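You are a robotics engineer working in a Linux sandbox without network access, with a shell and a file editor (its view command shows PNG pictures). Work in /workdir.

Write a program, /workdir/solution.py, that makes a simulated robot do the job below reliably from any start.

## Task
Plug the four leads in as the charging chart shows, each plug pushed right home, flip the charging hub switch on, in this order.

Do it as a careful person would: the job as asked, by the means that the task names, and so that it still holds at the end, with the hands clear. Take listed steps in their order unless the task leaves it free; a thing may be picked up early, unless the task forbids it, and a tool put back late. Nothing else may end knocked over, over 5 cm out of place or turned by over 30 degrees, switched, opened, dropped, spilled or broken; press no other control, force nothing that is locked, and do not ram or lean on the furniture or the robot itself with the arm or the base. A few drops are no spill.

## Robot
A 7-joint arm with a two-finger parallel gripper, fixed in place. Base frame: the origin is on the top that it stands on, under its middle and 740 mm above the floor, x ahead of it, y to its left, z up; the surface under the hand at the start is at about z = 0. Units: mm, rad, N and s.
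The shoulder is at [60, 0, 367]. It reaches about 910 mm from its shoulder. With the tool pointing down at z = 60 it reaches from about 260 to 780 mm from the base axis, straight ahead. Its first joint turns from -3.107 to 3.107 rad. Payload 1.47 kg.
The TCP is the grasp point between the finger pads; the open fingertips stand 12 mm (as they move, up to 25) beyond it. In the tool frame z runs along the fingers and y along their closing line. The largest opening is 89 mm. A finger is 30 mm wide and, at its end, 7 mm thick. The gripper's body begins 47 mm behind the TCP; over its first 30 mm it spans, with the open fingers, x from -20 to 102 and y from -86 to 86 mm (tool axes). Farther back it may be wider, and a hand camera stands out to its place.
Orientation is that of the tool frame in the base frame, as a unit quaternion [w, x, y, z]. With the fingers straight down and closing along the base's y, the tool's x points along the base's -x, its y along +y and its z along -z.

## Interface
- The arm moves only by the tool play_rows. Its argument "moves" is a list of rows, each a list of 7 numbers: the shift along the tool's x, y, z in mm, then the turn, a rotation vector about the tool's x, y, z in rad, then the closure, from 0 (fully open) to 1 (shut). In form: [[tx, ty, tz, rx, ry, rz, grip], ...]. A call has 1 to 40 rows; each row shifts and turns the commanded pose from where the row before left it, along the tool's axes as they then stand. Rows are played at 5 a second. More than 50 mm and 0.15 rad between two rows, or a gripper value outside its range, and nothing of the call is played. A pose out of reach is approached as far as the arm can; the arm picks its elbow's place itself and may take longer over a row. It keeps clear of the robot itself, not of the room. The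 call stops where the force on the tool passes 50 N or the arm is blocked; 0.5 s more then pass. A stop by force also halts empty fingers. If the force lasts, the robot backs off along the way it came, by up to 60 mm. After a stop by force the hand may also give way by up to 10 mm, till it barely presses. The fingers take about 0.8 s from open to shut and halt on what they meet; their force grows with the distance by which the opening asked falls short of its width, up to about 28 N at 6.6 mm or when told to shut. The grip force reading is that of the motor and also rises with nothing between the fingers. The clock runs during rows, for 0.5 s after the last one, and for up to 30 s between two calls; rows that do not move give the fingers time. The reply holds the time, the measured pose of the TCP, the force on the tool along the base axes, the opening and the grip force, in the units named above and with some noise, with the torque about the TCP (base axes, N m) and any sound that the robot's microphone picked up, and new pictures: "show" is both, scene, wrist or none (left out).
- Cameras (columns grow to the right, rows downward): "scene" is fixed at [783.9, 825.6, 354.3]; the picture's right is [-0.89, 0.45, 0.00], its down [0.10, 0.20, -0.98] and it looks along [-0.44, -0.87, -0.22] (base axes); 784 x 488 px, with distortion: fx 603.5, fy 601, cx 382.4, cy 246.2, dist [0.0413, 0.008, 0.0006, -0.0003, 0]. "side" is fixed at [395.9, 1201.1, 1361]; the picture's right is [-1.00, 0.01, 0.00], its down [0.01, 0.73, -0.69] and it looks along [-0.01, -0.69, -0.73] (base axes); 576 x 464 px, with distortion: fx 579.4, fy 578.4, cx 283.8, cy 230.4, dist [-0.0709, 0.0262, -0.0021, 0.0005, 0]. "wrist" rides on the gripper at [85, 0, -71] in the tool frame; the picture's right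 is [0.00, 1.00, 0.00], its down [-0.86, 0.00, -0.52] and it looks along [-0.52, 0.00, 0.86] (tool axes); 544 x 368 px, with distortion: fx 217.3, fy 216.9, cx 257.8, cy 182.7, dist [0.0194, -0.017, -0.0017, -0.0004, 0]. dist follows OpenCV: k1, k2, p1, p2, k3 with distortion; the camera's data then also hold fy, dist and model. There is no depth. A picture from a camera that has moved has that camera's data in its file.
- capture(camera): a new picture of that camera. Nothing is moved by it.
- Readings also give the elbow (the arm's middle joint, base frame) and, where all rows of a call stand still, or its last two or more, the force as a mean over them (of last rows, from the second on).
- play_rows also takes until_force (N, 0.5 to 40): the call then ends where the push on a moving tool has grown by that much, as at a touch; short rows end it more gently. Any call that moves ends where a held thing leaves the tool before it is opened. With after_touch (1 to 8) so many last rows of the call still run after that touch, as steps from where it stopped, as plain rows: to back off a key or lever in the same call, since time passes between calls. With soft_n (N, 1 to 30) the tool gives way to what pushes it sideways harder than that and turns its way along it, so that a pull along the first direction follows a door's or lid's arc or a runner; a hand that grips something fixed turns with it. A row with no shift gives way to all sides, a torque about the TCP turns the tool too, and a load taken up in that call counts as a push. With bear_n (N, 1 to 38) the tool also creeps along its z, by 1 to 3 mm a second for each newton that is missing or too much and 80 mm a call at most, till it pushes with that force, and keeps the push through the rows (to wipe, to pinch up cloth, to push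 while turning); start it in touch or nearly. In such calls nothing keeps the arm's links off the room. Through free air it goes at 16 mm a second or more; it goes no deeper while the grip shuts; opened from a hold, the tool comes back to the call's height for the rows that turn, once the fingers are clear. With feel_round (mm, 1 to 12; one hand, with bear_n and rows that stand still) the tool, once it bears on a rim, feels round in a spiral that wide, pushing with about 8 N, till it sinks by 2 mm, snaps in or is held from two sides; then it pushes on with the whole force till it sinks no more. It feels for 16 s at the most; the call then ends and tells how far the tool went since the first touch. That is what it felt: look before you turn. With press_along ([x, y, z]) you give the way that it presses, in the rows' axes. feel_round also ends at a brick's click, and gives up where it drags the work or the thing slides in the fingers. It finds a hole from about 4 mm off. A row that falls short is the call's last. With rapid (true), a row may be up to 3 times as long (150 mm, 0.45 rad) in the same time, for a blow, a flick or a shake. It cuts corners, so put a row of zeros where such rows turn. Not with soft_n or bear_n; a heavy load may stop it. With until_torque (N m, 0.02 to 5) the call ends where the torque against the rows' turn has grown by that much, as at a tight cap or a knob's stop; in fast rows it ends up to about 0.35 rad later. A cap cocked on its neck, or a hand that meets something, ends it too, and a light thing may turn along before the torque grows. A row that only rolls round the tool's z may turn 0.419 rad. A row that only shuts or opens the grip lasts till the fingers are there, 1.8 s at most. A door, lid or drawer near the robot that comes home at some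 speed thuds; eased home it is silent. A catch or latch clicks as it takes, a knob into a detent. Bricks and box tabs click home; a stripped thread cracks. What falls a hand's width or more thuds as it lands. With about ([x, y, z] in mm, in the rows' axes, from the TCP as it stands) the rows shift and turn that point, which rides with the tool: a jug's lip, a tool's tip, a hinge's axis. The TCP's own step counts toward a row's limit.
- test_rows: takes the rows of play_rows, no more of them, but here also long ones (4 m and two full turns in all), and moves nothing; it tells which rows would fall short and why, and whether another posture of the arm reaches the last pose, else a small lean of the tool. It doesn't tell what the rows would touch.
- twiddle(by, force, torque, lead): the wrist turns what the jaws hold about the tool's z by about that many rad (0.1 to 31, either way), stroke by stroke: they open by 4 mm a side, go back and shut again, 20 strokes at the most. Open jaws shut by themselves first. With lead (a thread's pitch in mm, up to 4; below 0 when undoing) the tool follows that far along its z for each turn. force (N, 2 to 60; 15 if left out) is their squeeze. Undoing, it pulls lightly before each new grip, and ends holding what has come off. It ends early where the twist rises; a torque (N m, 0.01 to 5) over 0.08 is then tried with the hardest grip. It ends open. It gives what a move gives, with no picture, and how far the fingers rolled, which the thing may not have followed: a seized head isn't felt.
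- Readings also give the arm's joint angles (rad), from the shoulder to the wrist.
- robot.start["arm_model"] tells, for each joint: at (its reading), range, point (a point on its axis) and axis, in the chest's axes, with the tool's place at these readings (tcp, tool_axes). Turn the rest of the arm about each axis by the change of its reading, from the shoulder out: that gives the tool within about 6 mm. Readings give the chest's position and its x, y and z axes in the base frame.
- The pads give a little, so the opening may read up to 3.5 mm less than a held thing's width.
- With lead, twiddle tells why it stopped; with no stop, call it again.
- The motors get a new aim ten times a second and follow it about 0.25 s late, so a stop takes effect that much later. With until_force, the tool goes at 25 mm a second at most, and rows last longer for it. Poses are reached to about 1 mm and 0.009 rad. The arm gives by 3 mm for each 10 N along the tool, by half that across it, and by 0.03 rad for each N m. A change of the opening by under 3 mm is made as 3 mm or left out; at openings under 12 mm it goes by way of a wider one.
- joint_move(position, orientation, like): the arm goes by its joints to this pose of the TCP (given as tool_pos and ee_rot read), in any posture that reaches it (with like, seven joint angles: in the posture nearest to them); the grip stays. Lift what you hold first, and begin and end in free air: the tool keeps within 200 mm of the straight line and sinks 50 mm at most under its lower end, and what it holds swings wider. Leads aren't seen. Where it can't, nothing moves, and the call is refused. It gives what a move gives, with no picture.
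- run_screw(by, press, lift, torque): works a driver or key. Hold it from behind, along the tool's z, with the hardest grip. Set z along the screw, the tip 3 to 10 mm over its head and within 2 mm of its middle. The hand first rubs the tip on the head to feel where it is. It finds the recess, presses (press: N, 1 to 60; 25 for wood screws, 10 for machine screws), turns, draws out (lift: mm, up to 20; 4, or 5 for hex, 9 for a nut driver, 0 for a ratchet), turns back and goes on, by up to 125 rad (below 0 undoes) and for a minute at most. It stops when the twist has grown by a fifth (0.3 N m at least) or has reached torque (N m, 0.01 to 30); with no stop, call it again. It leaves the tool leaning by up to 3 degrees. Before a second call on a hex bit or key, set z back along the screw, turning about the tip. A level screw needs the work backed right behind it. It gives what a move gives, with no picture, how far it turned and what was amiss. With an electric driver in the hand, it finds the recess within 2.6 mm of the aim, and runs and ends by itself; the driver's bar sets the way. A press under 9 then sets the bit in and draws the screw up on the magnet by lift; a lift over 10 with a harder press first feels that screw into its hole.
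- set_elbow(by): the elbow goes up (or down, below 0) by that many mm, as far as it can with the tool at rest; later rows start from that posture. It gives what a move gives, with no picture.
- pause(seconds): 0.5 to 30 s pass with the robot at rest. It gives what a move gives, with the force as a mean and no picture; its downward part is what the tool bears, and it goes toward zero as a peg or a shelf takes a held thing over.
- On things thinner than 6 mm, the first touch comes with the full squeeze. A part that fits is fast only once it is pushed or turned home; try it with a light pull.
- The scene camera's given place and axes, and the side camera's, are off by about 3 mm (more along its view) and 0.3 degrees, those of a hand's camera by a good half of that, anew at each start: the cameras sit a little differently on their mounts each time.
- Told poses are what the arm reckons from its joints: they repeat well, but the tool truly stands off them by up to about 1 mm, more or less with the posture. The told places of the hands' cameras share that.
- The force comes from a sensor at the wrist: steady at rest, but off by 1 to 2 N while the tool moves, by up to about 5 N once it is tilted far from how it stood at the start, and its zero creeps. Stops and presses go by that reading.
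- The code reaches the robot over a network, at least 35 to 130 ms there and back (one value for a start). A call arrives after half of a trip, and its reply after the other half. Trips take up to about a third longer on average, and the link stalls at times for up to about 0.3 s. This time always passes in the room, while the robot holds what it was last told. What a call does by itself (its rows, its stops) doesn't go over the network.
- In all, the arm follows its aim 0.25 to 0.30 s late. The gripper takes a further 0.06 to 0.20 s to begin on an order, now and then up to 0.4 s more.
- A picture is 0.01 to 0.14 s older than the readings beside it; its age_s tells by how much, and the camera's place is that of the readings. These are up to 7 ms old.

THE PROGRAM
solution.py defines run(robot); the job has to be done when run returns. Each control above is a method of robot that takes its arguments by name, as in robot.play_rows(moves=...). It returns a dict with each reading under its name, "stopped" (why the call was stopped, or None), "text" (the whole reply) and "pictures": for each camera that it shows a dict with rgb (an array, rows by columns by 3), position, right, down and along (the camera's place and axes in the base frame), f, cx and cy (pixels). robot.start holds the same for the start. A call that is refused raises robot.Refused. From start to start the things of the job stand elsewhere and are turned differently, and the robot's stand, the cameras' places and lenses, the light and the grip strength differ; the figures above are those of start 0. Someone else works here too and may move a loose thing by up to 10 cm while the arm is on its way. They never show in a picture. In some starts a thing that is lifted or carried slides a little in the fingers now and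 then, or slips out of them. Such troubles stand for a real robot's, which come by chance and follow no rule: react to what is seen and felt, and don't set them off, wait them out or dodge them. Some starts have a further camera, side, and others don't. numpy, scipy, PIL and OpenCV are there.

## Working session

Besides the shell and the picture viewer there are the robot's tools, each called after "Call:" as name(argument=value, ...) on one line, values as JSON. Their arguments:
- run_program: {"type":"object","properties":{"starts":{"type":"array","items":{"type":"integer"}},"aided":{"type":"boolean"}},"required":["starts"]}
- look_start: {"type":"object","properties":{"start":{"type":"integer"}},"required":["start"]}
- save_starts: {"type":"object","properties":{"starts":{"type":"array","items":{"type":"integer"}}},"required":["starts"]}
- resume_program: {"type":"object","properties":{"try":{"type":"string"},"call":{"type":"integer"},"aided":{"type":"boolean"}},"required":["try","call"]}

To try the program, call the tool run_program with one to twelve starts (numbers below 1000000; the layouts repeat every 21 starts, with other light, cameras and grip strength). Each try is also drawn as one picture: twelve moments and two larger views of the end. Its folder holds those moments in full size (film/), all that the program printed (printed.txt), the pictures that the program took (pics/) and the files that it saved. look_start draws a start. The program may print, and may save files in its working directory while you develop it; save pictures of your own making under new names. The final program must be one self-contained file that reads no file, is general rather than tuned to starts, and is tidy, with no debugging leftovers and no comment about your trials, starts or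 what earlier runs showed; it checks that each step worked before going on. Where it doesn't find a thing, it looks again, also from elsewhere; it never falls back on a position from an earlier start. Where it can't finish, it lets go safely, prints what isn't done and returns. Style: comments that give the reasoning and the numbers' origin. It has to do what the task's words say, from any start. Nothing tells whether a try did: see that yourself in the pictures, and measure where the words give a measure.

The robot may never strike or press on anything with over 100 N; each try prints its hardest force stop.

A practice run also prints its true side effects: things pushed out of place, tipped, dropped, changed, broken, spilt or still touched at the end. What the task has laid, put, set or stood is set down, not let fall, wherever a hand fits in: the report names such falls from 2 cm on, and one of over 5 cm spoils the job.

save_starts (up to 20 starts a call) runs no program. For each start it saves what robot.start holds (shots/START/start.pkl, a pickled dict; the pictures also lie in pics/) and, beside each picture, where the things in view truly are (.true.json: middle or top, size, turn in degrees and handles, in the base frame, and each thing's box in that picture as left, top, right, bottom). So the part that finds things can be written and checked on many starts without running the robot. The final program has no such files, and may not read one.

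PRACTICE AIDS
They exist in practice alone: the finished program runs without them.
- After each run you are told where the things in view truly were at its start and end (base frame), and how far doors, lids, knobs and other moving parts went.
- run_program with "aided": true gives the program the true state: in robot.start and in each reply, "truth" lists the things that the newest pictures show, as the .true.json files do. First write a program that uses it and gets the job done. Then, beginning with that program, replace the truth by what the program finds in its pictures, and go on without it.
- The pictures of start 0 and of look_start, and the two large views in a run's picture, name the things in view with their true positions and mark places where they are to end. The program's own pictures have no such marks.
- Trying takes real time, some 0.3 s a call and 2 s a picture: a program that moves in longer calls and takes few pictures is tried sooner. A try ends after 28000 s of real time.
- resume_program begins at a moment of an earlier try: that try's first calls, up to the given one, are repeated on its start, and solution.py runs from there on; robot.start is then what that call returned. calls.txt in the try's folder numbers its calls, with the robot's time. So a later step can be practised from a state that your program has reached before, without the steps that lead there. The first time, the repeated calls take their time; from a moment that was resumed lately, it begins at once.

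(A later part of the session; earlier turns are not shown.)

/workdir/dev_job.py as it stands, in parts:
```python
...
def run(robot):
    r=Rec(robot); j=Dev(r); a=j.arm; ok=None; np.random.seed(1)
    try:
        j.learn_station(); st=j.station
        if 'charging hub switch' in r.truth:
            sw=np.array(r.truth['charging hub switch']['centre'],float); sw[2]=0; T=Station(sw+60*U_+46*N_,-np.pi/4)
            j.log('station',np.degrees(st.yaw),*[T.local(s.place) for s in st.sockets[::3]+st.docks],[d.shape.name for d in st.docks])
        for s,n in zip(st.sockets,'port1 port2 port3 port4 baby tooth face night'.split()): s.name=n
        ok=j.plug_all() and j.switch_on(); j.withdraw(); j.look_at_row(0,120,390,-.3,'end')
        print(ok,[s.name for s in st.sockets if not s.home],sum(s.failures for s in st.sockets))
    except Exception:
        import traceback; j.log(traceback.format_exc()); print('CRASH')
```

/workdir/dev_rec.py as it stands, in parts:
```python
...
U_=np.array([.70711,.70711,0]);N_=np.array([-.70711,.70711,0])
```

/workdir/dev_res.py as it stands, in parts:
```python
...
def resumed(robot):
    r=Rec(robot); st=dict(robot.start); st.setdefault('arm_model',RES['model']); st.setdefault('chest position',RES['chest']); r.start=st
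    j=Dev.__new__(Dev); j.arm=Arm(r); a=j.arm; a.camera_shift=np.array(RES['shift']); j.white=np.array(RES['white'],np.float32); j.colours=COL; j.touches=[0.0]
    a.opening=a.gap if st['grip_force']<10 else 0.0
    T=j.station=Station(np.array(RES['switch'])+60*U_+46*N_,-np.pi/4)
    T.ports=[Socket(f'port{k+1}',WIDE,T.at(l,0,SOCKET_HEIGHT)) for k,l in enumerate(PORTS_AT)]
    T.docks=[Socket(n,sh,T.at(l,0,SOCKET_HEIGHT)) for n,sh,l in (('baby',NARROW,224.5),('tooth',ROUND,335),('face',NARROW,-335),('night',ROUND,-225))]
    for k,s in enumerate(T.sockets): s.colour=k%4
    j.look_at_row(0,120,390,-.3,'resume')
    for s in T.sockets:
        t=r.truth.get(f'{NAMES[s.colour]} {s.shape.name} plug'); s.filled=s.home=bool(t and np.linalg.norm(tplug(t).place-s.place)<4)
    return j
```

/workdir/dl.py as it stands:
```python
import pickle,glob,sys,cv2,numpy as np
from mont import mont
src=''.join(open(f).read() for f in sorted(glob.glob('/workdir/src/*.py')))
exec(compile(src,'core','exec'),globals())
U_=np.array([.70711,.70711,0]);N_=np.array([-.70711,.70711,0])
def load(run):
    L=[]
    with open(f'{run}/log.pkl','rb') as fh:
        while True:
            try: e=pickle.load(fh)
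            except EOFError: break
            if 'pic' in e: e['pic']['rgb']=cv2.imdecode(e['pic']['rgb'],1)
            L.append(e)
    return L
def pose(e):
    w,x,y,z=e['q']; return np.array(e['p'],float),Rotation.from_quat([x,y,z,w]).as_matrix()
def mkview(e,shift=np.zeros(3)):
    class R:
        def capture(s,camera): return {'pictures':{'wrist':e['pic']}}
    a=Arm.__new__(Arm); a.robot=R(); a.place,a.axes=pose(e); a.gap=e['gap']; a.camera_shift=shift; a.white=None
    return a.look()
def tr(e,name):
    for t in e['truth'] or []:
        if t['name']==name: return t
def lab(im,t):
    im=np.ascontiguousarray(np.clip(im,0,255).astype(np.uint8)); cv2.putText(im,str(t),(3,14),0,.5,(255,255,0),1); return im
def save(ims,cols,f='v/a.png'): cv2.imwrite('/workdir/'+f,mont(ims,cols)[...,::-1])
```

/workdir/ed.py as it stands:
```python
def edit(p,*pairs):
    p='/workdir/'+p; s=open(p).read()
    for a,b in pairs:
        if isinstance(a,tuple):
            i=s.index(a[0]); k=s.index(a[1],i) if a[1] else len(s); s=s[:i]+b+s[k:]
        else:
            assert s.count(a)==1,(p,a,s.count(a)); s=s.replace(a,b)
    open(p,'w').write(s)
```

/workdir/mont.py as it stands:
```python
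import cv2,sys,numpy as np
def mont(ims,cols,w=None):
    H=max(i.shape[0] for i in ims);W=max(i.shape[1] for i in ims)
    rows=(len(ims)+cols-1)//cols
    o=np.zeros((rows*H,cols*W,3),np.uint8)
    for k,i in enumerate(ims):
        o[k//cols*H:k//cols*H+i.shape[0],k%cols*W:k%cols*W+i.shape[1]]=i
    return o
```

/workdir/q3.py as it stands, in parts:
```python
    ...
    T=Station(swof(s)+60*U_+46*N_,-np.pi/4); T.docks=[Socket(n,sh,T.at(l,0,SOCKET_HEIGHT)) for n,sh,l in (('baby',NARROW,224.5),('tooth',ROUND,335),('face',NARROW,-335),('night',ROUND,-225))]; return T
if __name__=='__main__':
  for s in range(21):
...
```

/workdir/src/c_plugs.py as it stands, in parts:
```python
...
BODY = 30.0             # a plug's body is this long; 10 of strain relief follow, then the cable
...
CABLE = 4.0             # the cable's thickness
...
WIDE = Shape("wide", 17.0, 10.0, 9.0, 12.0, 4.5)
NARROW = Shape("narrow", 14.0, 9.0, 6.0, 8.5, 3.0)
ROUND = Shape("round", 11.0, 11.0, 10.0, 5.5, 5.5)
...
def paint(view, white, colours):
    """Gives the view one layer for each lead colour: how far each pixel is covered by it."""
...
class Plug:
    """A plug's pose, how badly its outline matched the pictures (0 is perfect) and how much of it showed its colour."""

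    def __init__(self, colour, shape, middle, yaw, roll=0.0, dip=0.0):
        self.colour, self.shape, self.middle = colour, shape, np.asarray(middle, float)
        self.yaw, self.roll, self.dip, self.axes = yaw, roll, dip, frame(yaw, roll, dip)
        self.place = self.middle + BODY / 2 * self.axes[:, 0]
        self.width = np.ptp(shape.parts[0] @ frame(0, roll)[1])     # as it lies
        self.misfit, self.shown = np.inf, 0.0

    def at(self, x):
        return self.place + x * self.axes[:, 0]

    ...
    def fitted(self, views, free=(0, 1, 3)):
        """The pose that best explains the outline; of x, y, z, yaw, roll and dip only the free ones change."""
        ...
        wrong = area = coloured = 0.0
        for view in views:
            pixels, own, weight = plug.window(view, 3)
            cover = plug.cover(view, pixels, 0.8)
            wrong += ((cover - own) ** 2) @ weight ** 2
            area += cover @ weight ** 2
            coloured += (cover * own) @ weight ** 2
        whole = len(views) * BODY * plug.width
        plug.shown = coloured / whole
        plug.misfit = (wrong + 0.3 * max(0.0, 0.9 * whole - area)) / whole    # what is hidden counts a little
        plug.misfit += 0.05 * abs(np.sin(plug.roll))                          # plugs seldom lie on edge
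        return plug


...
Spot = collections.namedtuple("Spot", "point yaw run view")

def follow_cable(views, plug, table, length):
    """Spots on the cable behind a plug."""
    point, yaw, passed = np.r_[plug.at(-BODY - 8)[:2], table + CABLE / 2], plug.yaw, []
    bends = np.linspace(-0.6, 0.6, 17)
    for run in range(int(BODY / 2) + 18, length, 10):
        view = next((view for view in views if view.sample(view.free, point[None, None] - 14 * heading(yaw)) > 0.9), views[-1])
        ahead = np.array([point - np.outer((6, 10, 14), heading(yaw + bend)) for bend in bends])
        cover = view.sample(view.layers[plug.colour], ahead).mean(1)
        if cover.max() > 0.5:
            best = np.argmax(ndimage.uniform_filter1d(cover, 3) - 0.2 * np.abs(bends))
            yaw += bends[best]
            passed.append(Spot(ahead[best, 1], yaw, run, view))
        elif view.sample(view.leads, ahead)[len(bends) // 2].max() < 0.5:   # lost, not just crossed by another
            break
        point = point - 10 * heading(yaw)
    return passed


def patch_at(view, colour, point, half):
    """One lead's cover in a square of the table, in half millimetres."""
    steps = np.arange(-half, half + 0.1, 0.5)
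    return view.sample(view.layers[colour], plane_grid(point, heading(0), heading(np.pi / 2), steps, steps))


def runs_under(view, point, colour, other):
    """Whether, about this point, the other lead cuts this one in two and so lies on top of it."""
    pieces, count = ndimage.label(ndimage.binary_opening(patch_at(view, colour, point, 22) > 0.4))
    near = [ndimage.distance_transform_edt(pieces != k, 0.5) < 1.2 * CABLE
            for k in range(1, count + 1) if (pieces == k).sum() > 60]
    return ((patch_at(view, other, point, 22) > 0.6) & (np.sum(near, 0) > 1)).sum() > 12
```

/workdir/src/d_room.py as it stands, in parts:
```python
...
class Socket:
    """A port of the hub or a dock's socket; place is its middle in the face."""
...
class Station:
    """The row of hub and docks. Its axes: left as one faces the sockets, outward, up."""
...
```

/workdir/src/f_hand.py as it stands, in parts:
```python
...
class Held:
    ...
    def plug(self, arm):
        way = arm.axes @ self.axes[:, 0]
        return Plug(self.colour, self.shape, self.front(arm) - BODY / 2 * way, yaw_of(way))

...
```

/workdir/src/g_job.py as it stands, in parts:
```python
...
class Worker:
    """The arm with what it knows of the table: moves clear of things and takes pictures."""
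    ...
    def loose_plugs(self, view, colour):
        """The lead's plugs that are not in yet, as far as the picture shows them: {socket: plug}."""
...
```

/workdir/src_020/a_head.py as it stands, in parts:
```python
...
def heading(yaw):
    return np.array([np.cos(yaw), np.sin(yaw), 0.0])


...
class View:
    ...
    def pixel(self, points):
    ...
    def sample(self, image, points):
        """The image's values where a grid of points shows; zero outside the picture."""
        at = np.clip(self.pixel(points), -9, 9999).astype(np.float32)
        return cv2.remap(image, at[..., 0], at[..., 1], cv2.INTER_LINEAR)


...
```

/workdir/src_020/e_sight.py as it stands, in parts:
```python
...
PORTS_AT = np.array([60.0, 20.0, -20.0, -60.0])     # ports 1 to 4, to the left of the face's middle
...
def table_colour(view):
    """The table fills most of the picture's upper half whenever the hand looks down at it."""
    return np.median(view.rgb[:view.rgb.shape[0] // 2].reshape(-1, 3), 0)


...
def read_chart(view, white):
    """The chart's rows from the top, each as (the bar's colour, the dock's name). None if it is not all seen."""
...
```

```bash
cd /workdir && sh sum.sh 021 400 | cut -c1-700; cat sum.sh seg.sh sh2.py; grep -n "STOP" runs/021_start55/dev.txt | grep -v "touch\|pressed" | head
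```

```text
23:  1:port2.+ 2:tooth.+ 3:port3.+ 4:face(L4) 5:face.+ 6:port1.+ 7:baby(U43)(L4) 8:baby.+ 9:port4..+ 10:night(U103)(L4) 11:night.+
 | True [] 1   621.4
41:  1:port2.+ 2:tooth.+ 3:port3.+ 4:face(L14)(d) 5:face[the socket] 6:face(L14) 7:face(L14) 8:face(L14) 9:port4.+ 10:night(L4)(d) 11:night(L11)(d) 12:night.+ 13:face.+ 14:port1.+ 15:baby(U53)(L4) 16:baby.+
 | True [] 7   805.7
43:  1:port3.+ 2:face(L14) 3:face[has slipped] 4:face.+ 5:port2.+ 6:tooth.B+ 7:port1.+ 8:baby(L14) 9:baby(U173)(L4) 10:baby(L14)[on something] 11:baby(L4)[caught nothing] 12:port4(U43)(L4) 13:port4.+ 14:night(U73)(L4) 15:night.+ 16:baby(L4) 17:baby(L9) 18:baby(L9) 19:baby.+
 | True [] 10  1020.7
44:  1:port2.+ 2:tooth.B+ 3:port3.+ 4:face(L4)(d) 5:face.+ 6:port1.+ 7:baby(U43)(L4) 8:baby.+ 9:port4.+ 10:night[was seen] 11:night[was seen] 12:night[was seen] 13:night[was seen] 14:night[was seen] 15:night[was seen] 16:night[was seen] 17:night[was seen] 18:night[was seen] 19:night[was seen] 20:night[was seen] 21:night[was seen] 22:night[was seen] 23:night(U93)[the plug] 24:night[was seen] 25:night[w
 | False ['night'] 32   915.2
50:  1:port3.+ 2:face.+ 3:tooth.+ 4:port2.+ 5:port4.+ 6:night(L11) 7:night(U43)(L4) 8:night.+ 9:port1..B+ 10:baby(d).+
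 | True [] 1   565.5
52:  1:port2.+ 2:tooth(L11)[on something] 3:tooth(L4) 4:tooth[was seen] 5:tooth[was seen] 6:face(L14)(d) 7:face(U83)(L4) 8:face(L14)(d) 9:face.+ 10:port3(L4)(d) 11:port3.+ 12:port4.+ 13:night(d).+ 14:port1(L17) 15:port1.+ 16:baby.+ 17:tooth.+
 | True [] 9   745.0
55:  1:port3.+ 2:face(L14) 3:face.+ 4:tooth(L11) 5:port2..+ 6:tooth.+ 7:port1.+ 8:baby(L4)(d) 9:baby(L14) 10:baby[has slipped] 11:baby(L14) 12:baby[has slipped] 13:baby..B+ 14:port4(L4)(d) 15:port4.+ 16:night.+
 | True [] 8   926.5
56:  1:port2(L4)(d) 2:port2.+ 3:tooth(L11) 4:tooth.+ 5:face(L14) 6:port3.+ 7:face.+ 8:port4.+ 9:night.+ 10:port1.+ 11:baby(L4)(d) 12:baby.+
 | True [] 4   664.8
57:  1:port2.+ 2:tooth.+ 3:face.+ 4:port3(L4) 5:port3.+ 6:baby(L14)(d) 7:port1.+ 8:baby.+ 9:port4(L4)(d) 10:port4.+ 11:night(U73)[the plug] 12:night(U73)[the plug] 13:night(U73)[the plug] 14:night(L4)[caught nothing] 15:night(L4)(d) 16:night(L4) 17:night(L11) 18:night.+
 | True [] 11   767.8
59:  1:port3.+ 2:face(L4) 3:face(L4)(d) 4:face.+ 5:port2.+ 6:tooth.+ 7:port4(U103)(L4) 8:port4(U93)(L4) 9:port4.+ 10:night.+ 11:port1(L17) 12:port1.+ 13:baby(L4)(d) 14:baby(L4)(d) 15:baby(L4)(d) 16:baby(L4)(d) 17:baby(L4)(d) 18:baby(L4)(d) 19:baby(L4)(d) 20:baby(L4)(d) 21:port1.+ 22:baby[was seen] 23:baby[was seen] 24:baby[was seen] 25:baby[was seen] 26:baby[was seen] 27:baby[was seen] 28:baby[was see
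 | False ['baby'] 30  1200.5
60:  1:port3.+ 2:face(d)[the socket] 3:face.B+ 4:tooth[the plug] 5:tooth(L11)(d) 6:port2(L4)(d) 7:port2(L17) 8:tooth(L11) 9:port2.+ 10:tooth.+ 11:port1.+ 12:baby(L14)[on something] 13:baby..+ 14:port4.+ 15:night.+
 | True [] 9   741.4
62:  1:port2.+ 2:tooth.+ 3:port3.+ 4:face(L14) 5:face(L14) 6:face[the socket] 7:face(L14) 8:face.+ 9:port4.+ 10:night(d).+ 11:port1.+ 12:baby(U203)[the plug] 13:baby(U203)(L4) 14:baby(U153)(L4) 15:baby(L9) 16:baby(L9) 17:baby(L14) 18:baby(L9) 19:baby(L9) 20:baby(L14) 21:baby(L14) 22:baby(L14) 23:baby(L9) 24:baby(L14) 25:baby(L9) 26:baby(L9) 27:baby(L9) 28:baby(L14) 29:baby(L9) 30:baby(L14) 31:baby(L9)
 | False ['baby'] 31  1941.7
#!/bin/sh
for d in runs/$1_*; do printf "%s: " ${d##*start}; grep -E " next |TROUBLE| under |lay out|finish|pic .* behind| try |Error|draw out" $d/dev.txt | awk '{ if ($3=="next") {k++; printf " %d:%s", k,$4} else if ($3=="lay") printf "(L%d)",$6; else if ($3=="under") printf "(U%d)",$4; else if ($3=="draw") printf "(d)"; else if ($3=="try") printf "."; else if ($3=="pic") printf "B"; else if ($3=="finish") printf ($5=="True"?"+":"-"); else {n=NF; printf "[%s %s]", $(n-1),$n} }' | sed -E 's/(\[[a-z ]*\])\1\1+/\1.../g' | cut -c1-${2:-420}; echo " | $(tail -1 $d/printed.txt | cut -c1-80) $(tail -1 $d/dev.txt | cut -c5-11)"; done
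#!/bin/sh
# seg.sh RUN N : log of the N-th attempt, compact
awk -v n=$2 '$3=="next"{k++} k==n' runs/$1/dev.txt | cut -c1-4,12-330 | sed 's/  */ /g; s/STOP.*//; s/\[ /[/g' | grep -v " pic [0-9]* \(survey\)\| travel 0 [1-9]\| next .*{" | sed "s/ tilt 90//; s/\.0\b//g" | awk '{ if ($2=="push") printf "%s%s%s ", $3,$4","$5","$6,$9$10; else if ($2=="pic") printf "#%s ",$3; else {$1=""; printf "|%s ", $0}}'; echo
# usage: sh2.py RUN:idx[,idx] ... [xK] [c] -> montage (c = crop round the fingers)
from dl import *
k=1;crop=False;ims=[];cols=None
for a in sys.argv[1:]:
    if a[0]=='x': k=float(a[1:])
    elif a=='c': crop=True
    elif a[0]=='n': cols=int(a[1:])
for a in sys.argv[1:]:
    if ':' not in a: continue
    r,ii=a.split(':'); L=load(glob.glob(f'runs/{r.replace("_","_start")}')[0]); I=[]
    for t in ii.split(','): I+=[int(t)] if t.lstrip('-').isdigit() else [i for i,e in enumerate(L) if e['tag']==t]
    for i in I:
        im=L[i]['pic']['rgb']; im=im[150:310,198:318] if crop else im
        ims.append(lab(cv2.resize(im,None,fx=k,fy=k,interpolation=cv2.INTER_CUBIC),f"{r} {i} {L[i]['tag']}"))
save(ims,cols or max(1,int(1700/ims[0].shape[1])))
```

```bash
cd /workdir && grep -n "STOP" runs/021_start55/dev.txt | grep -v "touch" | head; ls runs/021_start55; grep -n -i "force\|50 N\|stopped" runs/021_start55/calls.txt | grep -v "until_force" | head; sh seg.sh 021_start57 11; sh seg.sh 021_start62 12;  sh seg.sh 021_start44 23; sh seg.sh 021_start44 10
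```

```text
calls.txt
dev.txt
film
film.png
log.pkl
pics
printed.txt
solution.py
#64 | top <purple round [159. 133.] yaw -140 mis 0.03 | err [-0.2 -1.3 -0.4] z [-1, 12]> #65 #66 | stereo <purple round [159. 134.] yaw -140 mis 0.04 roll 0 dip 0 up -1.4 | err [0. -1.5 -1.9] z [-1, 12]> | under 73 [225.6 147.3 2.1] | TROUBLE the hand does not fit at the plug 
#73 | top <orange narrow [-5. 216.] yaw 109 mis 0.03 | err [-1.9 -0.7 -0.2] z [0, 9]> #74 #75 | stereo <orange narrow [-5. 216.] yaw 109 mis 0.05 roll 0 dip -1 up -1.1 | err [-1.5 -0.9 -1.1] z [0, 9]> #76 | under 203 [-147 148 2.3] | TROUBLE the hand does not fit at the plug 
#88 | top <purple round [86. 129.] yaw -85 mis 0.12 | err [-0.8 -0.8 -0.3] z [0, 12]> #89 #90 | stereo <purple round [85. 128.] yaw -85 mis 0.04 roll 0 dip -3 up -1.6 | err [-0.2 -0.5 -0.7] z [0, 12]> | under 93 [122.1 210.9 2.2] | TROUBLE the hand does not fit at the plug 
#62 | TROUBLE the plug is not where it was seen 
```

```bash
cd /workdir && head -5 runs/021_start55/calls.txt; grep -n -i "stop" runs/021_start55/calls.txt | cut -c1-200 | awk -F'stop' '{print $2}' | sed 's/[0-9.]*//g' | sort | uniq -c | sort -rn | head; python3 sh2.py 021_57:64 021_62:73,76 021_44:88,62,61 x1 n3; cat dl.py
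```

```text
1 0.1 s capture
2 3.3 s joint_move
3 6.1 s joint_move
4 6.2 s capture
5 9.0 s joint_move
import pickle,glob,sys,cv2,numpy as np
from mont import mont
src=''.join(open(f).read() for f in sorted(glob.glob('/workdir/src/*.py')))
exec(compile(src,'core','exec'),globals())
U_=np.array([.70711,.70711,0]);N_=np.array([-.70711,.70711,0])
def load(run):
    L=[]
    with open(f'{run}/log.pkl','rb') as fh:
        while True:
            try: e=pickle.load(fh)
            except EOFError: break
            if 'pic' in e: e['pic']['rgb']=cv2.imdecode(e['pic']['rgb'],1)
            L.append(e)
    return L
def pose(e):
    w,x,y,z=e['q']; return np.array(e['p'],float),Rotation.from_quat([x,y,z,w]).as_matrix()
def mkview(e,shift=np.zeros(3)):
    class R:
        def capture(s,camera): return {'pictures':{'wrist':e['pic']}}
    a=Arm.__new__(Arm); a.robot=R(); a.place,a.axes=pose(e); a.gap=e['gap']; a.camera_shift=shift; a.white=None
    return a.look()
def tr(e,name):
    for t in e['truth'] or []:
        if t['name']==name: return t
def lab(im,t):
    im=np.ascontiguousarray(np.clip(im,0,255).astype(np.uint8)); cv2.putText(im,str(t),(3,14),0,.5,(255,255,0),1); return im
def save(ims,cols,f='v/a.png'): cv2.imwrite('/workdir/'+f,mont(ims,cols)[...,::-1])
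```

View /workdir/v/a.png

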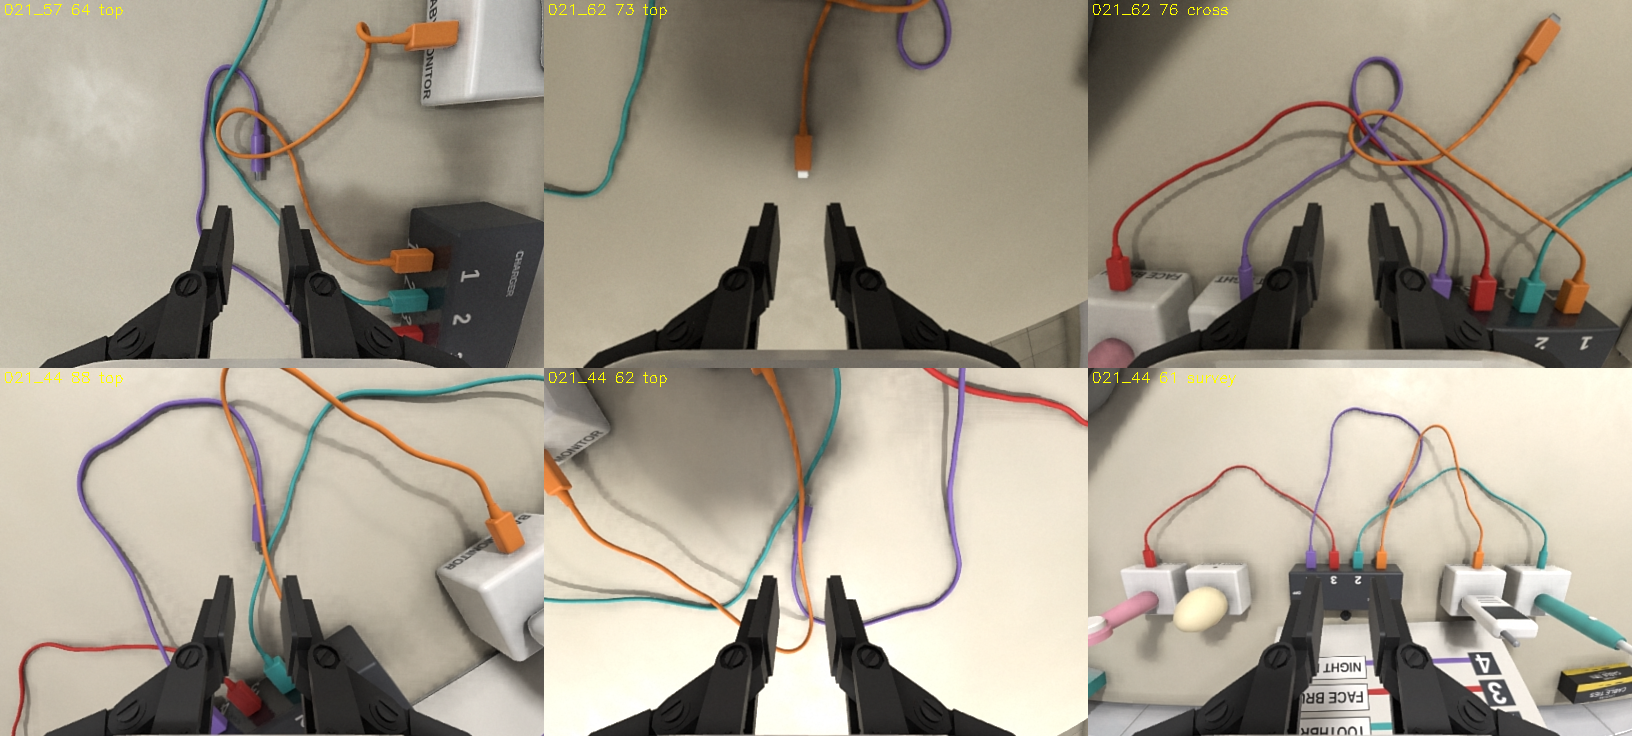

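```bash
cd /workdir && cat sv.py; python3 - <<'E'
from dl import *
L=load('runs/021_start62')
import re
lines=open('runs/021_start62/dev.txt').read().splitlines()
ims=[];last=None;k=0
for l in lines:
    w=l.split()
    if w[2]=='pic' and w[4]=='survey' and last is None: last=int(w[3])
    if w[2]=='next':
        k+=1
        if k in(1,3,4,9,10,11,12,14,15,16,20,30): ims.append(lab(L[last]['pic']['rgb'][0:230,70:450],f'{k} {w[3]}'))
        last=None
save(ims,4)
E
```

```text
# sv.py RUN PLUGNAME [from to] : the survey before each attempt at that plug
from dl import *
import re
ims=[]
for a in sys.argv[1:]:
    run,name,*rg=a.split(':'); d='runs/'+run.replace('_','_start'); L=load(d); last=None; I=[]
    for l in open(d+'/dev.txt'):
        w=l.split()
        if len(w)>4 and w[2]=='pic' and w[4]=='survey' and (last is None or fresh): last=int(w[3]); fresh=False
        if len(w)>3 and w[2]=='next':
            fresh=True
            if name in l.split('{')[0]: I.append(last)
    for i in (I[int(rg[0]):int(rg[1])] if rg else I): ims.append(lab(cv2.resize(L[i]['pic']['rgb'][0:230,60:460],None,fx=1.4,fy=1.4,interpolation=cv2.INTER_CUBIC),f'{run} {i}'))
save(ims,3)
```

View /workdir/v/a.png

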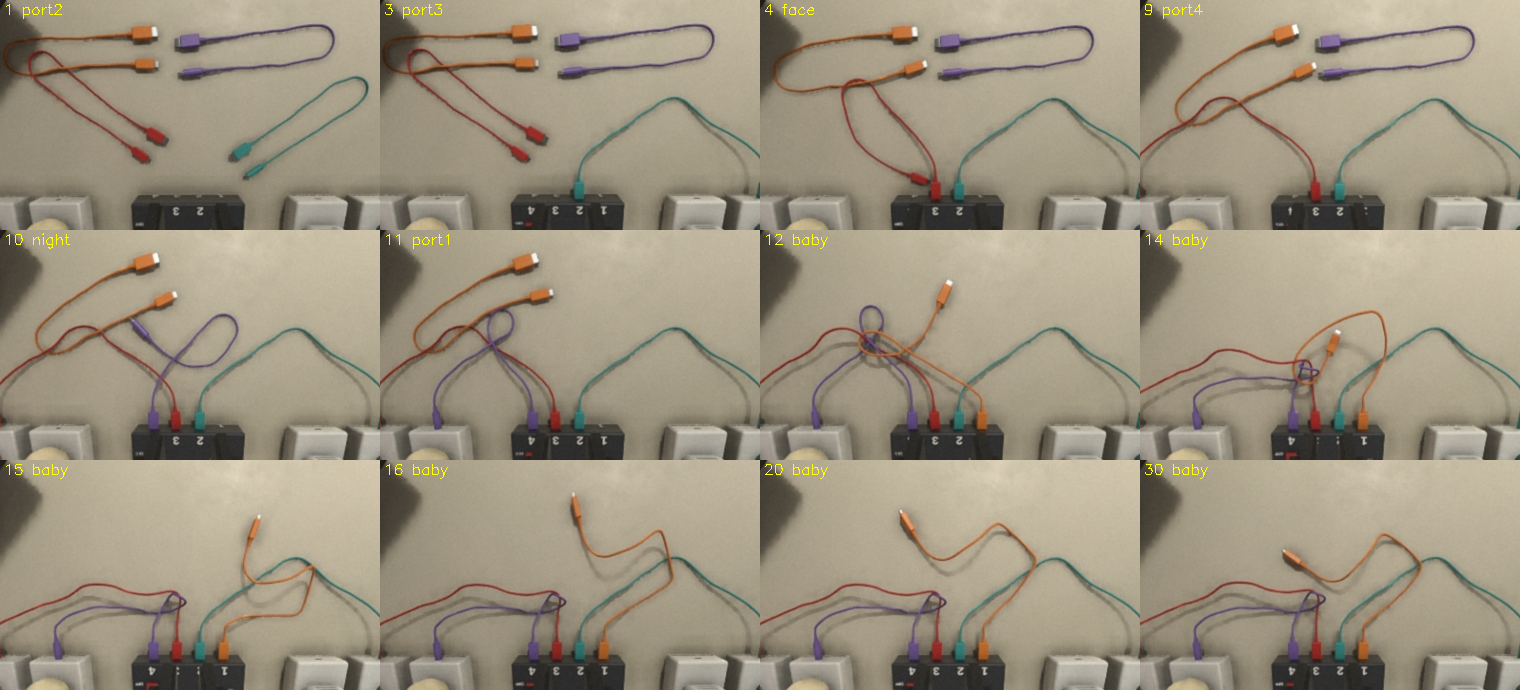

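```bash
cd /workdir && cp -r src src_021
python3 - <<'E'
from ed import edit
edit('src/c_plugs.py',(('def follow_cable(','def patch_at('),'''def follow_cable(views, plug, table, length):
    """Spots on the cable behind a plug: the smoothest line that keeps to its colour, out of many grown side by side."""
    bends = np.linspace(-0.72, 0.72, 19)
    points, yaws = np.r_[plug.at(-BODY - 8)[:2], table + CABLE / 2][None], np.array([plug.yaw])
    scores, lines, best, found = np.zeros(1), [[]], 0.0, []
    for run in range(int(BODY / 2) + 18, length, 10):
        ways = (yaws[:, None] + bends).ravel()
        back = -np.c_[np.cos(ways), np.sin(ways), 0 * ways]
        steps = np.repeat(points, len(bends), 0)[:, None] + back[:, None] * np.array([4.0, 7.0, 10.0])[:, None]
        sight = np.array([view.sample(view.free, steps).min(1) > 0.9 for view in views])
        chosen, each = sight.argmax(0), np.arange(len(ways))    # the first picture that shows the step
        own = np.array([view.sample(view.layers[plug.colour], steps).mean(1) for view in views])[chosen, each]
        any_lead = np.array([view.sample(view.leads, steps).mean(1) for view in views])[chosen, each]
        # Its own colour gains, bare table loses, and under another lead it may go either way.
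        gains = (scores[:, None] - 0.4 * bends ** 2).ravel() + 0.55 * own + 0.45 * any_lead - 0.5
        order = np.argsort(-gains)
        cells = np.c_[steps[order, -1, :2] / 1.5, ways[order] / 0.15].round()
        kept = order[np.sort(np.unique(cells, axis=0, return_index=True)[1])[:150]]
        kept = kept[gains[kept] > best - 1.8]
        if not len(kept):
            break
        lines = [lines[k // len(bends)] + [Spot(steps[k, -1], ways[k], run, views[chosen[k]])] * int(own[k] > 0.6) for k in kept]
        points, yaws, scores = steps[kept, -1], ways[kept], gains[kept]
        if scores[0] > best:
            best, found = scores[0], lines[0]
    return found


'''))
E
cat > t_fc.py <<'E'
from dl import *
import time
NAMES=['orange','teal','red','purple']
exec(open('src_021/c_plugs.py').read().split('def follow_cable(')[1].split('def patch_at')[0].join(['def old_follow(','']))
def setup(run):
    L=load(run); white=table_colour(mkview(L[0])); 
    c=[e for e in L if e['tag']=='chart'][-1]; cols=[a for a,_ in read_chart(mkview(c),white)]
    def V(i):
        v=mkview(L[i],L[i]['extra']['shift']); paint(v,white,cols); return v
    return L,V
def cases(run):
    import re; out=[]; sv=None
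    for l in open(run+'/dev.txt'):
        w=l.split()
        if len(w)>4 and w[2]=='pic':
            if w[4]=='survey': sv=int(w[3])
            if w[4]=='top': top=int(w[3])
        if len(w)>3 and w[2]=='top': out.append((top,sv,w[3][1:],w[4]))
    return out
def tplug(t):
    sh={'wide':WIDE,'narrow':NARROW,'round':ROUND}[t['name'].split()[1]]; yaw=np.radians(t['yaw']+90)
    return Plug(NAMES.index(t['name'].split()[0]),sh,np.array(t['centre'],float)+({'wide':15.5,'narrow':17,'round':15}[sh.name]-15)*heading(yaw),yaw)
if __name__=='__main__':
  ims=[]
  for a in sys.argv[1:]:
    r,ii=a.split(':'); run='runs/'+r.replace('_','_start'); L,V=setup(run)
    for top,sv,c,s in cases(run):
        if str(top) not in ii.split(','): continue
        v,o=V(top),V(sv); p=tplug(tr(L[top],f'{c} {s} plug') or tr(L[sv],f'{c} {s} plug'))
        p=min([q.fitted([v]) for q in (p,Plug(p.colour,p.shape,p.middle,p.yaw+np.pi))],key=lambda q:q.misfit)
        t=time.time(); new=follow_cable([v,o],p,0,400); t=time.time()-t; old=old_follow([v,o],p,0,400)
        print(a,top,len(old),old[-1].run if old else 0,len(new),new[-1].run if new else 0,round(t,2))
        for w in (v,o):
            im=w.rgb.astype(np.uint8).copy()
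            for sp in old: cv2.circle(im,tuple(map(int,w.pixel(sp.point))),3,(0,0,255),1)
            for sp in new: cv2.circle(im,tuple(map(int,w.pixel(sp.point))),1,(255,255,255) if sp.view is w else (0,0,0),-1)
            ims.append(lab(im[:280,60:480],f'{r} {top}'))
  save(ims,4)
E
python3 t_fc.py 021_57:64 021_62:73 021_44:88; python3 - <<'E'
from t_fc import *
for r in ('021_start62','021_start43','021_start59'): print(r,[(a,c[0]+s[0]) for a,b,c,s in cases('runs/'+r)][:22])
E
```

```text
021_57:64 64 5 83 36 393 0.23
021_62:73 73 18 203 36 393 0.24
021_44:88 88 7 93 37 393 0.23
021_start62 [(6, 'tw'), (13, 'tr'), (20, 'rw'), (27, 'rn'), (30, 'rn'), (35, 'rn'), (42, 'rn'), (46, 'rn'), (52, 'pw'), (59, 'pr'), (66, 'ow'), (73, 'on'), (78, 'on'), (83, 'on'), (87, 'on'), (90, 'on'), (94, 'on'), (98, 'on'), (102, 'on'), (106, 'on'), (111, 'on'), (114, 'on')]
021_start43 [(6, 'rw'), (13, 'rn'), (17, 'rn'), (25, 'rn'), (32, 'tw'), (39, 'tr'), (51, 'ow'), (58, 'on'), (61, 'on'), (66, 'on'), (69, 'on'), (77, 'pw'), (81, 'pw'), (88, 'pr'), (92, 'pr'), (99, 'on'), (103, 'on'), (107, 'on'), (110, 'on')]
021_start59 [(6, 'rw'), (13, 'rn'), (17, 'rn'), (20, 'rn'), (27, 'tw'), (34, 'tr'), (42, 'pw'), (47, 'pw'), (52, 'pw'), (59, 'pr'), (66, 'ow'), (70, 'ow'), (77, 'on'), (81, 'on'), (85, 'on'), (89, 'on'), (93, 'on'), (97, 'on'), (101, 'on'), (105, 'on'), (114, 'ow'), (121, 'on')]
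```

View /workdir/v/a.png

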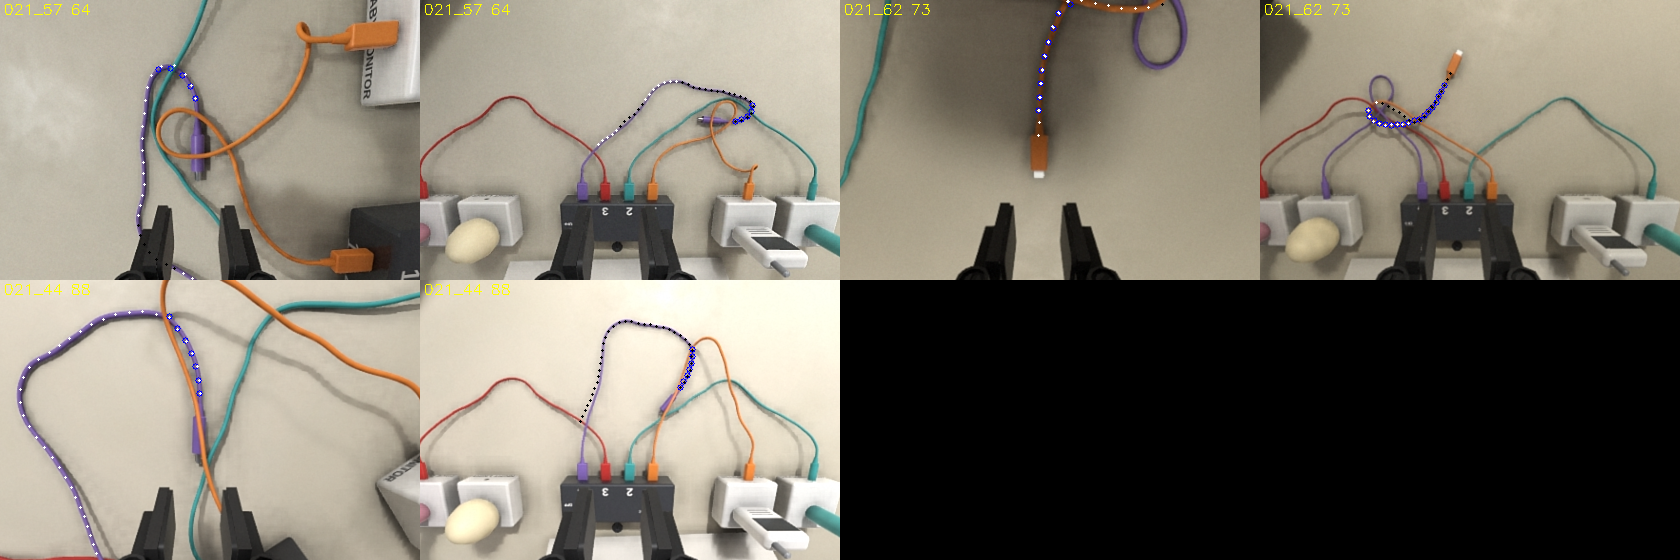

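```bash
cd /workdir && python3 t_fc.py 021_43:61,69 021_59:77,85,105 021_62:83; grep -n "lay down\| top " runs/021_start59/dev.txt | sed -n 14,42p | cut -c1-150
```

```text
021_43:61,69 61 15 203 31 393 0.24
021_43:61,69 69 16 183 16 183 0.13
021_59:77,85,105 77 33 353 36 393 0.24
021_59:77,85,105 85 24 273 36 393 0.23
021_59:77,85,105 105 0 0 0 0 0.02
021_62:83 83 29 313 35 393 0.24
274: 374  505.9 top <purple round [230. 186.] yaw 35 mis 0.03 | err [ 0.1  0.4 -0.3] tilt 90 z [0.0, 11.0]>
317: 421  570.7 top <orange wide [-131.  231.] yaw 52 mis 0.04 | err [-0.8  0.4  0.2] tilt 90 z [0.0, 10.0]>
332: 446  595.0 lay down [70.0 -0.1 0.0] -0.03 0.0 103
338: 456  609.6 top <orange wide [-64. 233.] yaw 44 mis 0.05 | err [-1.3 -0.2  0.2] tilt 90 z [0.0, 10.0]>
372: 494  654.9 top <orange narrow [-125.  148.] yaw -87 mis 0.03 | err [-1.  -0.3 -0.3] tilt 90 z [0.0, 9.0]>
382: 513  678.6 lay down [217.2 89.7 0.0] -2.8 0.0 143
388: 523  705.1 top <orange narrow [111. 119.] yaw -123 mis 0.30 roll 90 dip 0 up 0.2 | err [ 138.1    2.2 -226.8] tilt 90 z [0.0, 9.0]>
398: 539  723.1 lay down [-95.0 0.1 0.0] 0.14 0.0 153
404: 549  740.7 top <orange narrow [61. 11.] yaw -42 mis 0.50 | err [ 3.592e+02 -1.172e+02 -3.000e-01] tilt 90 z [0.0, 9.0]>
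414: 565  759.6 lay down [161.7 66.8 0.0] 1.09 0.0 153
420: 575  771.7 top <orange narrow [62. 11.] yaw -46 mis 0.51 | err [ 3.659e+02 -9.440e+01 -2.000e-01] tilt 90 z [0.0, 9.0]>
430: 591  788.2 lay down [215.9 215.5 0.0] -2.8 0.0 163
436: 601  799.7 top <orange narrow [62. 12.] yaw -47 mis 0.50 | err [ 3.673e+02 -8.670e+01 -2.000e-01] tilt 90 z [0.0, 9.0]>
446: 619  820.7 lay down [130.0 -0.1 0.0] 0.9 0.0 193
452: 629  836.3 top <orange narrow [62. 12.] yaw -46 mis 0.48 | err [ 3.953e+02 -7.680e+01 -3.000e-01] tilt 90 z [0.0, 9.0]>
462: 645  854.0 lay down [87.8 36.3 0.0] 0.23 0.0 143
468: 655  867.8 top <orange narrow [62. 13.] yaw -48 mis 0.50 | err [ 3.967e+02 -6.610e+01 -2.000e-01] tilt 90 z [0.0, 9.0]>
478: 671  885.4 lay down [87.8 36.3 0.0] 0.29 0.0 153
484: 681  899.4 top <orange narrow [62. 12.] yaw -47 mis 0.50 | err [ 3.967e+02 -6.700e+01 -2.000e-01] tilt 90 z [0.0, 9.0]>
494: 698  918.2 lay down [215.9 215.5 0.0] 2.01 0.0 163
519: 724  961.7 top <orange wide [347. 281.] yaw 15 mis 0.05 | err [30.3  0.3 -0.7] tilt 90 z [0.0, 11.0]>
554: 765 1015.8 top <orange narrow [ 32. 259.] yaw 103 mis 0.31 | err [-134.8   46.8   -0.2] tilt 90 z [0.0, 9.0]>
578: 785 1044.2 top <orange narrow [ 30. 258.] yaw 104 mis 0.31 | err [-136.    49.3   -0.2] tilt 90 z [0.0, 9.0]>
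593: 798 1065.1 top <orange narrow [ 32. 259.] yaw 103 mis 0.31 | err [-134.7   48.1   -0.2] tilt 90 z [0.0, 9.0]>
620: 819 1097.7 top <orange narrow [ 31. 258.] yaw 104 mis 0.32 | err [-135.6   48.7   -0.2] tilt 90 z [0.0, 9.0]>
629: 828 1112.8 top <orange narrow [ 30. 258.] yaw 104 mis 0.31 | err [-135.7   50.1   -0.2] tilt 90 z [0.0, 9.0]>
638: 837 1127.7 top <orange narrow [ 32. 258.] yaw 103 mis 0.32 | err [-135.9   46.1   -0.2] tilt 90 z [0.0, 9.0]>
647: 846 1142.6 top <orange narrow [ 30. 257.] yaw 104 mis 0.32 | err [-136.2   51.6   -0.2] tilt 90 z [0.0, 9.0]>
680: 871 1181.3 top <orange narrow [ 32. 258.] yaw 103 mis 0.31 | err [-135.1   46.5   -0.2] tilt 90 z [0.0, 9.0]>
```

View /workdir/v/a.png

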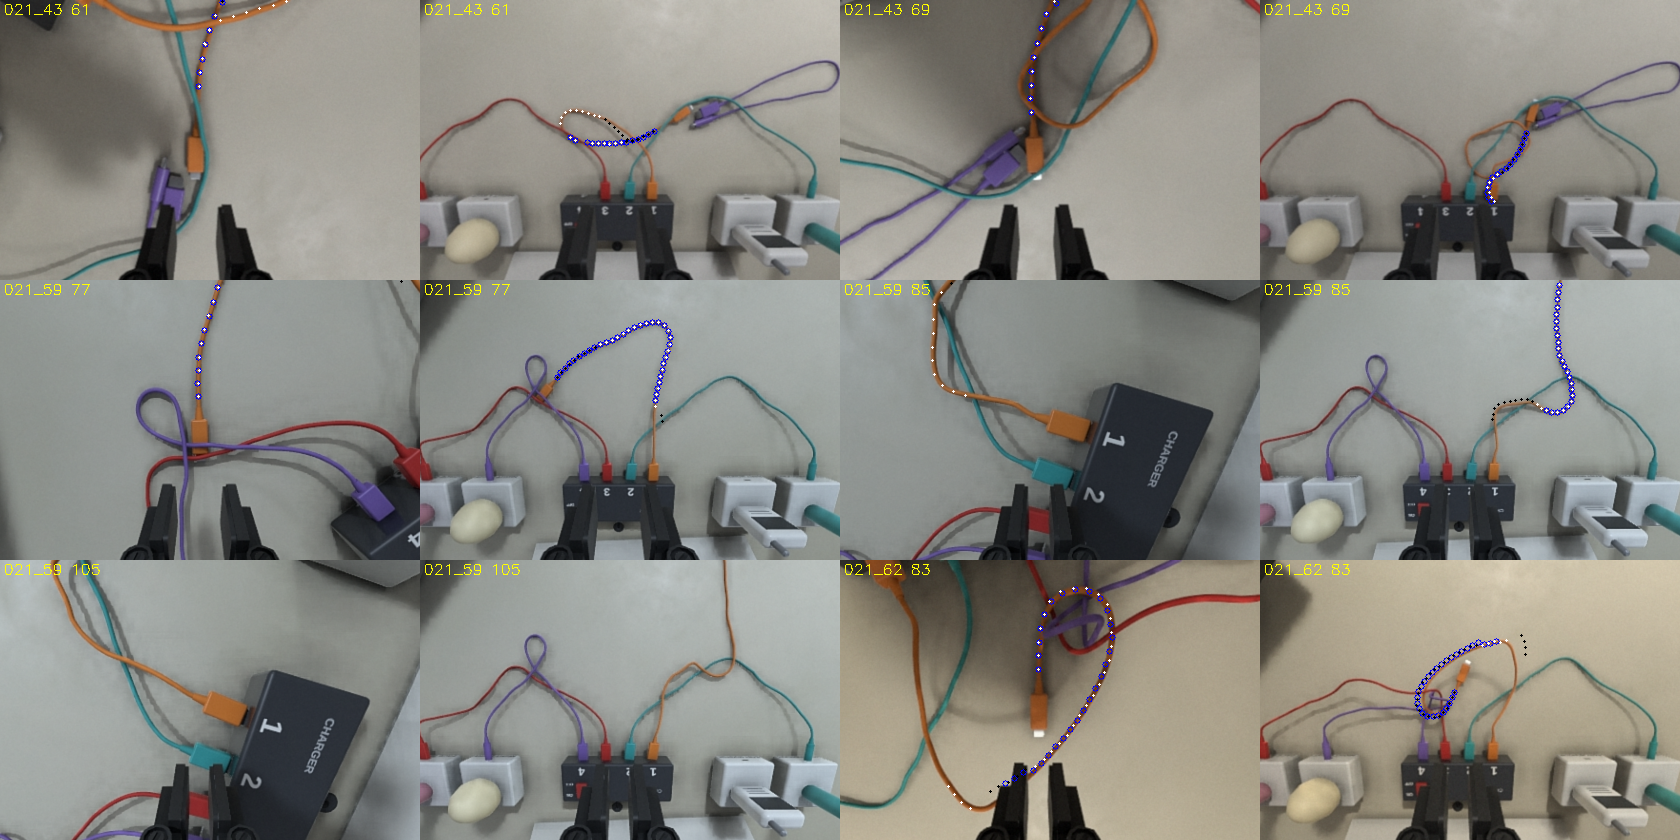

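```bash
cd /workdir && python3 - <<'E'
from ed import edit
edit('src/c_plugs.py',("        plug.shown = coloured / whole\n","        plug.shown = coloured / max(area, 0.3 * whole)\n"),
('"""A plug\'s pose, how badly its outline matched the pictures (0 is perfect) and how much of it showed its colour."""','"""A plug\'s pose, how badly its outline matched the pictures (0 is perfect) and how much of what is in sight has its colour."""'))
E
cat > t_lp.py <<'E'
from t_fc import *
import multiprocessing as mp
def world(L,upto):
    T={}
    for e in L[:upto+1]:
        for t in e['truth'] or []: T[t['name']]=t
    sw=np.array(T['charging hub switch']['centre'],float); sw[2]=0; st=Station(sw+60*U_+46*N_,-np.pi/4)
    st.ports=[Socket(f'port{k+1}',WIDE,st.at(l,0,29.8)) for k,l in enumerate(PORTS_AT)]
    st.docks=[Socket(n,s,st.at(l,0,29.8)) for n,s,l in (('baby',NARROW,224),('tooth',ROUND,335),('face',NARROW,-335),('night',ROUND,-225))]
    for k in range(4): st.ports[k].colour=st.docks[k].colour=k
    for s in st.sockets:
        t=T.get(f'{NAMES[s.colour]} {s.shape.name} plug'); s.true=np.array(t['centre'],float) if t else None
        s.filled=bool(t) and np.linalg.norm(s.true-s.place)<28 and s.true[2]>22
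    w=Worker.__new__(Worker); w.station=st; w.touches=[0.]
    return w
def one(run):
    L,V=setup(run); out=[]; seen=set()
    for top,sv,c,s in cases(run)[:26]:
        for i,kind in ((sv,'sv'),(top,'top')):
            if i in seen: continue
            seen.add(i); w=world(L,i); v=V(i); col=NAMES.index(c)
            for so,p in w.loose_plugs(v,col).items():
                out.append((run[-2:],i,kind,so.name,round(float(np.linalg.norm((p.middle-so.true)[:2]))) if so.true is not None else -1,round(p.misfit,2),round(p.shown,2)))
    return out
if __name__=='__main__':
    R=sum(mp.Pool(2).map(one,sorted(glob.glob('runs/021_*'))),[]); pickle.dump(R,open('lp.pkl','wb'))
    for kind in('sv','top'):
        G=np.array([r[5:] for r in R if r[2]==kind and 0<=r[4]<10])
        print(kind,len(G),'misfit pct',np.percentile(G[:,0],[50,80,90,95,99,100]),'shown',np.percentile(G[:,1],[0,1,5,20,50]))
        print(' poor true',[r[:2]+r[5:] for r in R if r[2]==kind and 0<=r[4]<10 and (r[5]>.2 or r[6]<.8)])
        print(' false',[r[:2]+r[4:] for r in R if r[2]==kind and not 0<=r[4]<10])
E
time python3 t_lp.py 2>&1 | sed "s/np.float64//g; s/'//g; s/, /,/g"
```

```text
sv 247 misfit pct [0.04   0.088  0.14   0.17   0.2354 0.38  ] shown [0.72   0.7446 0.84   0.89   0.92  ]
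 poor true [(43,76,(0.38),(0.95)),(44,87,(0.23),(0.72)),(44,103,(0.15),(0.75)),(44,109,(0.15),(0.74)),(52,27,(0.24),(0.73)),(52,70,(0.22),(0.97)),(52,84,(0.09),(0.79)),(55,62,(0.21),(0.83)),(55,83,(0.38),(0.94))]
 false [(23,59,11,(0.2),(0.66)),(57,52,30,(0.19),(0.91)),(57,52,29,(0.16),(0.91)),(59,80,238,(0.28),(0.62)),(59,84,341,(0.32),(0.9)),(59,88,342,(0.32),(0.92)),(59,92,340,(0.31),(0.91)),(59,96,368,(0.31),(0.92)),(59,100,367,(0.31),(0.91)),(59,104,366,(0.32),(0.92)),(59,120,372,(0.34),(0.91)),(59,127,371,(0.34),(0.9)),(59,132,371,(0.33),(0.91)),(59,141,372,(0.32),(0.92)),(59,144,371,(0.33),(0.91))]
top 250 misfit pct [0.03   0.06   0.09   0.13   0.2102 0.28  ] shown [0.79   0.8543 0.9445 0.96   0.97  ]
 poor true [(43,77,(0.22),(0.99)),(43,77,(0.28),(0.99)),(59,81,(0.22),(0.79))]
 false [(44,110,158,(0.3),(0.55)),(59,121,174,(0.31),(0.59)),(59,128,175,(0.29),(0.61)),(59,133,174,(0.31),(0.59)),(59,142,175,(0.32),(0.59)),(59,145,176,(0.31),(0.59))]
real	1m14.329s
user	1m58.544s
sys	0m5.832s
```

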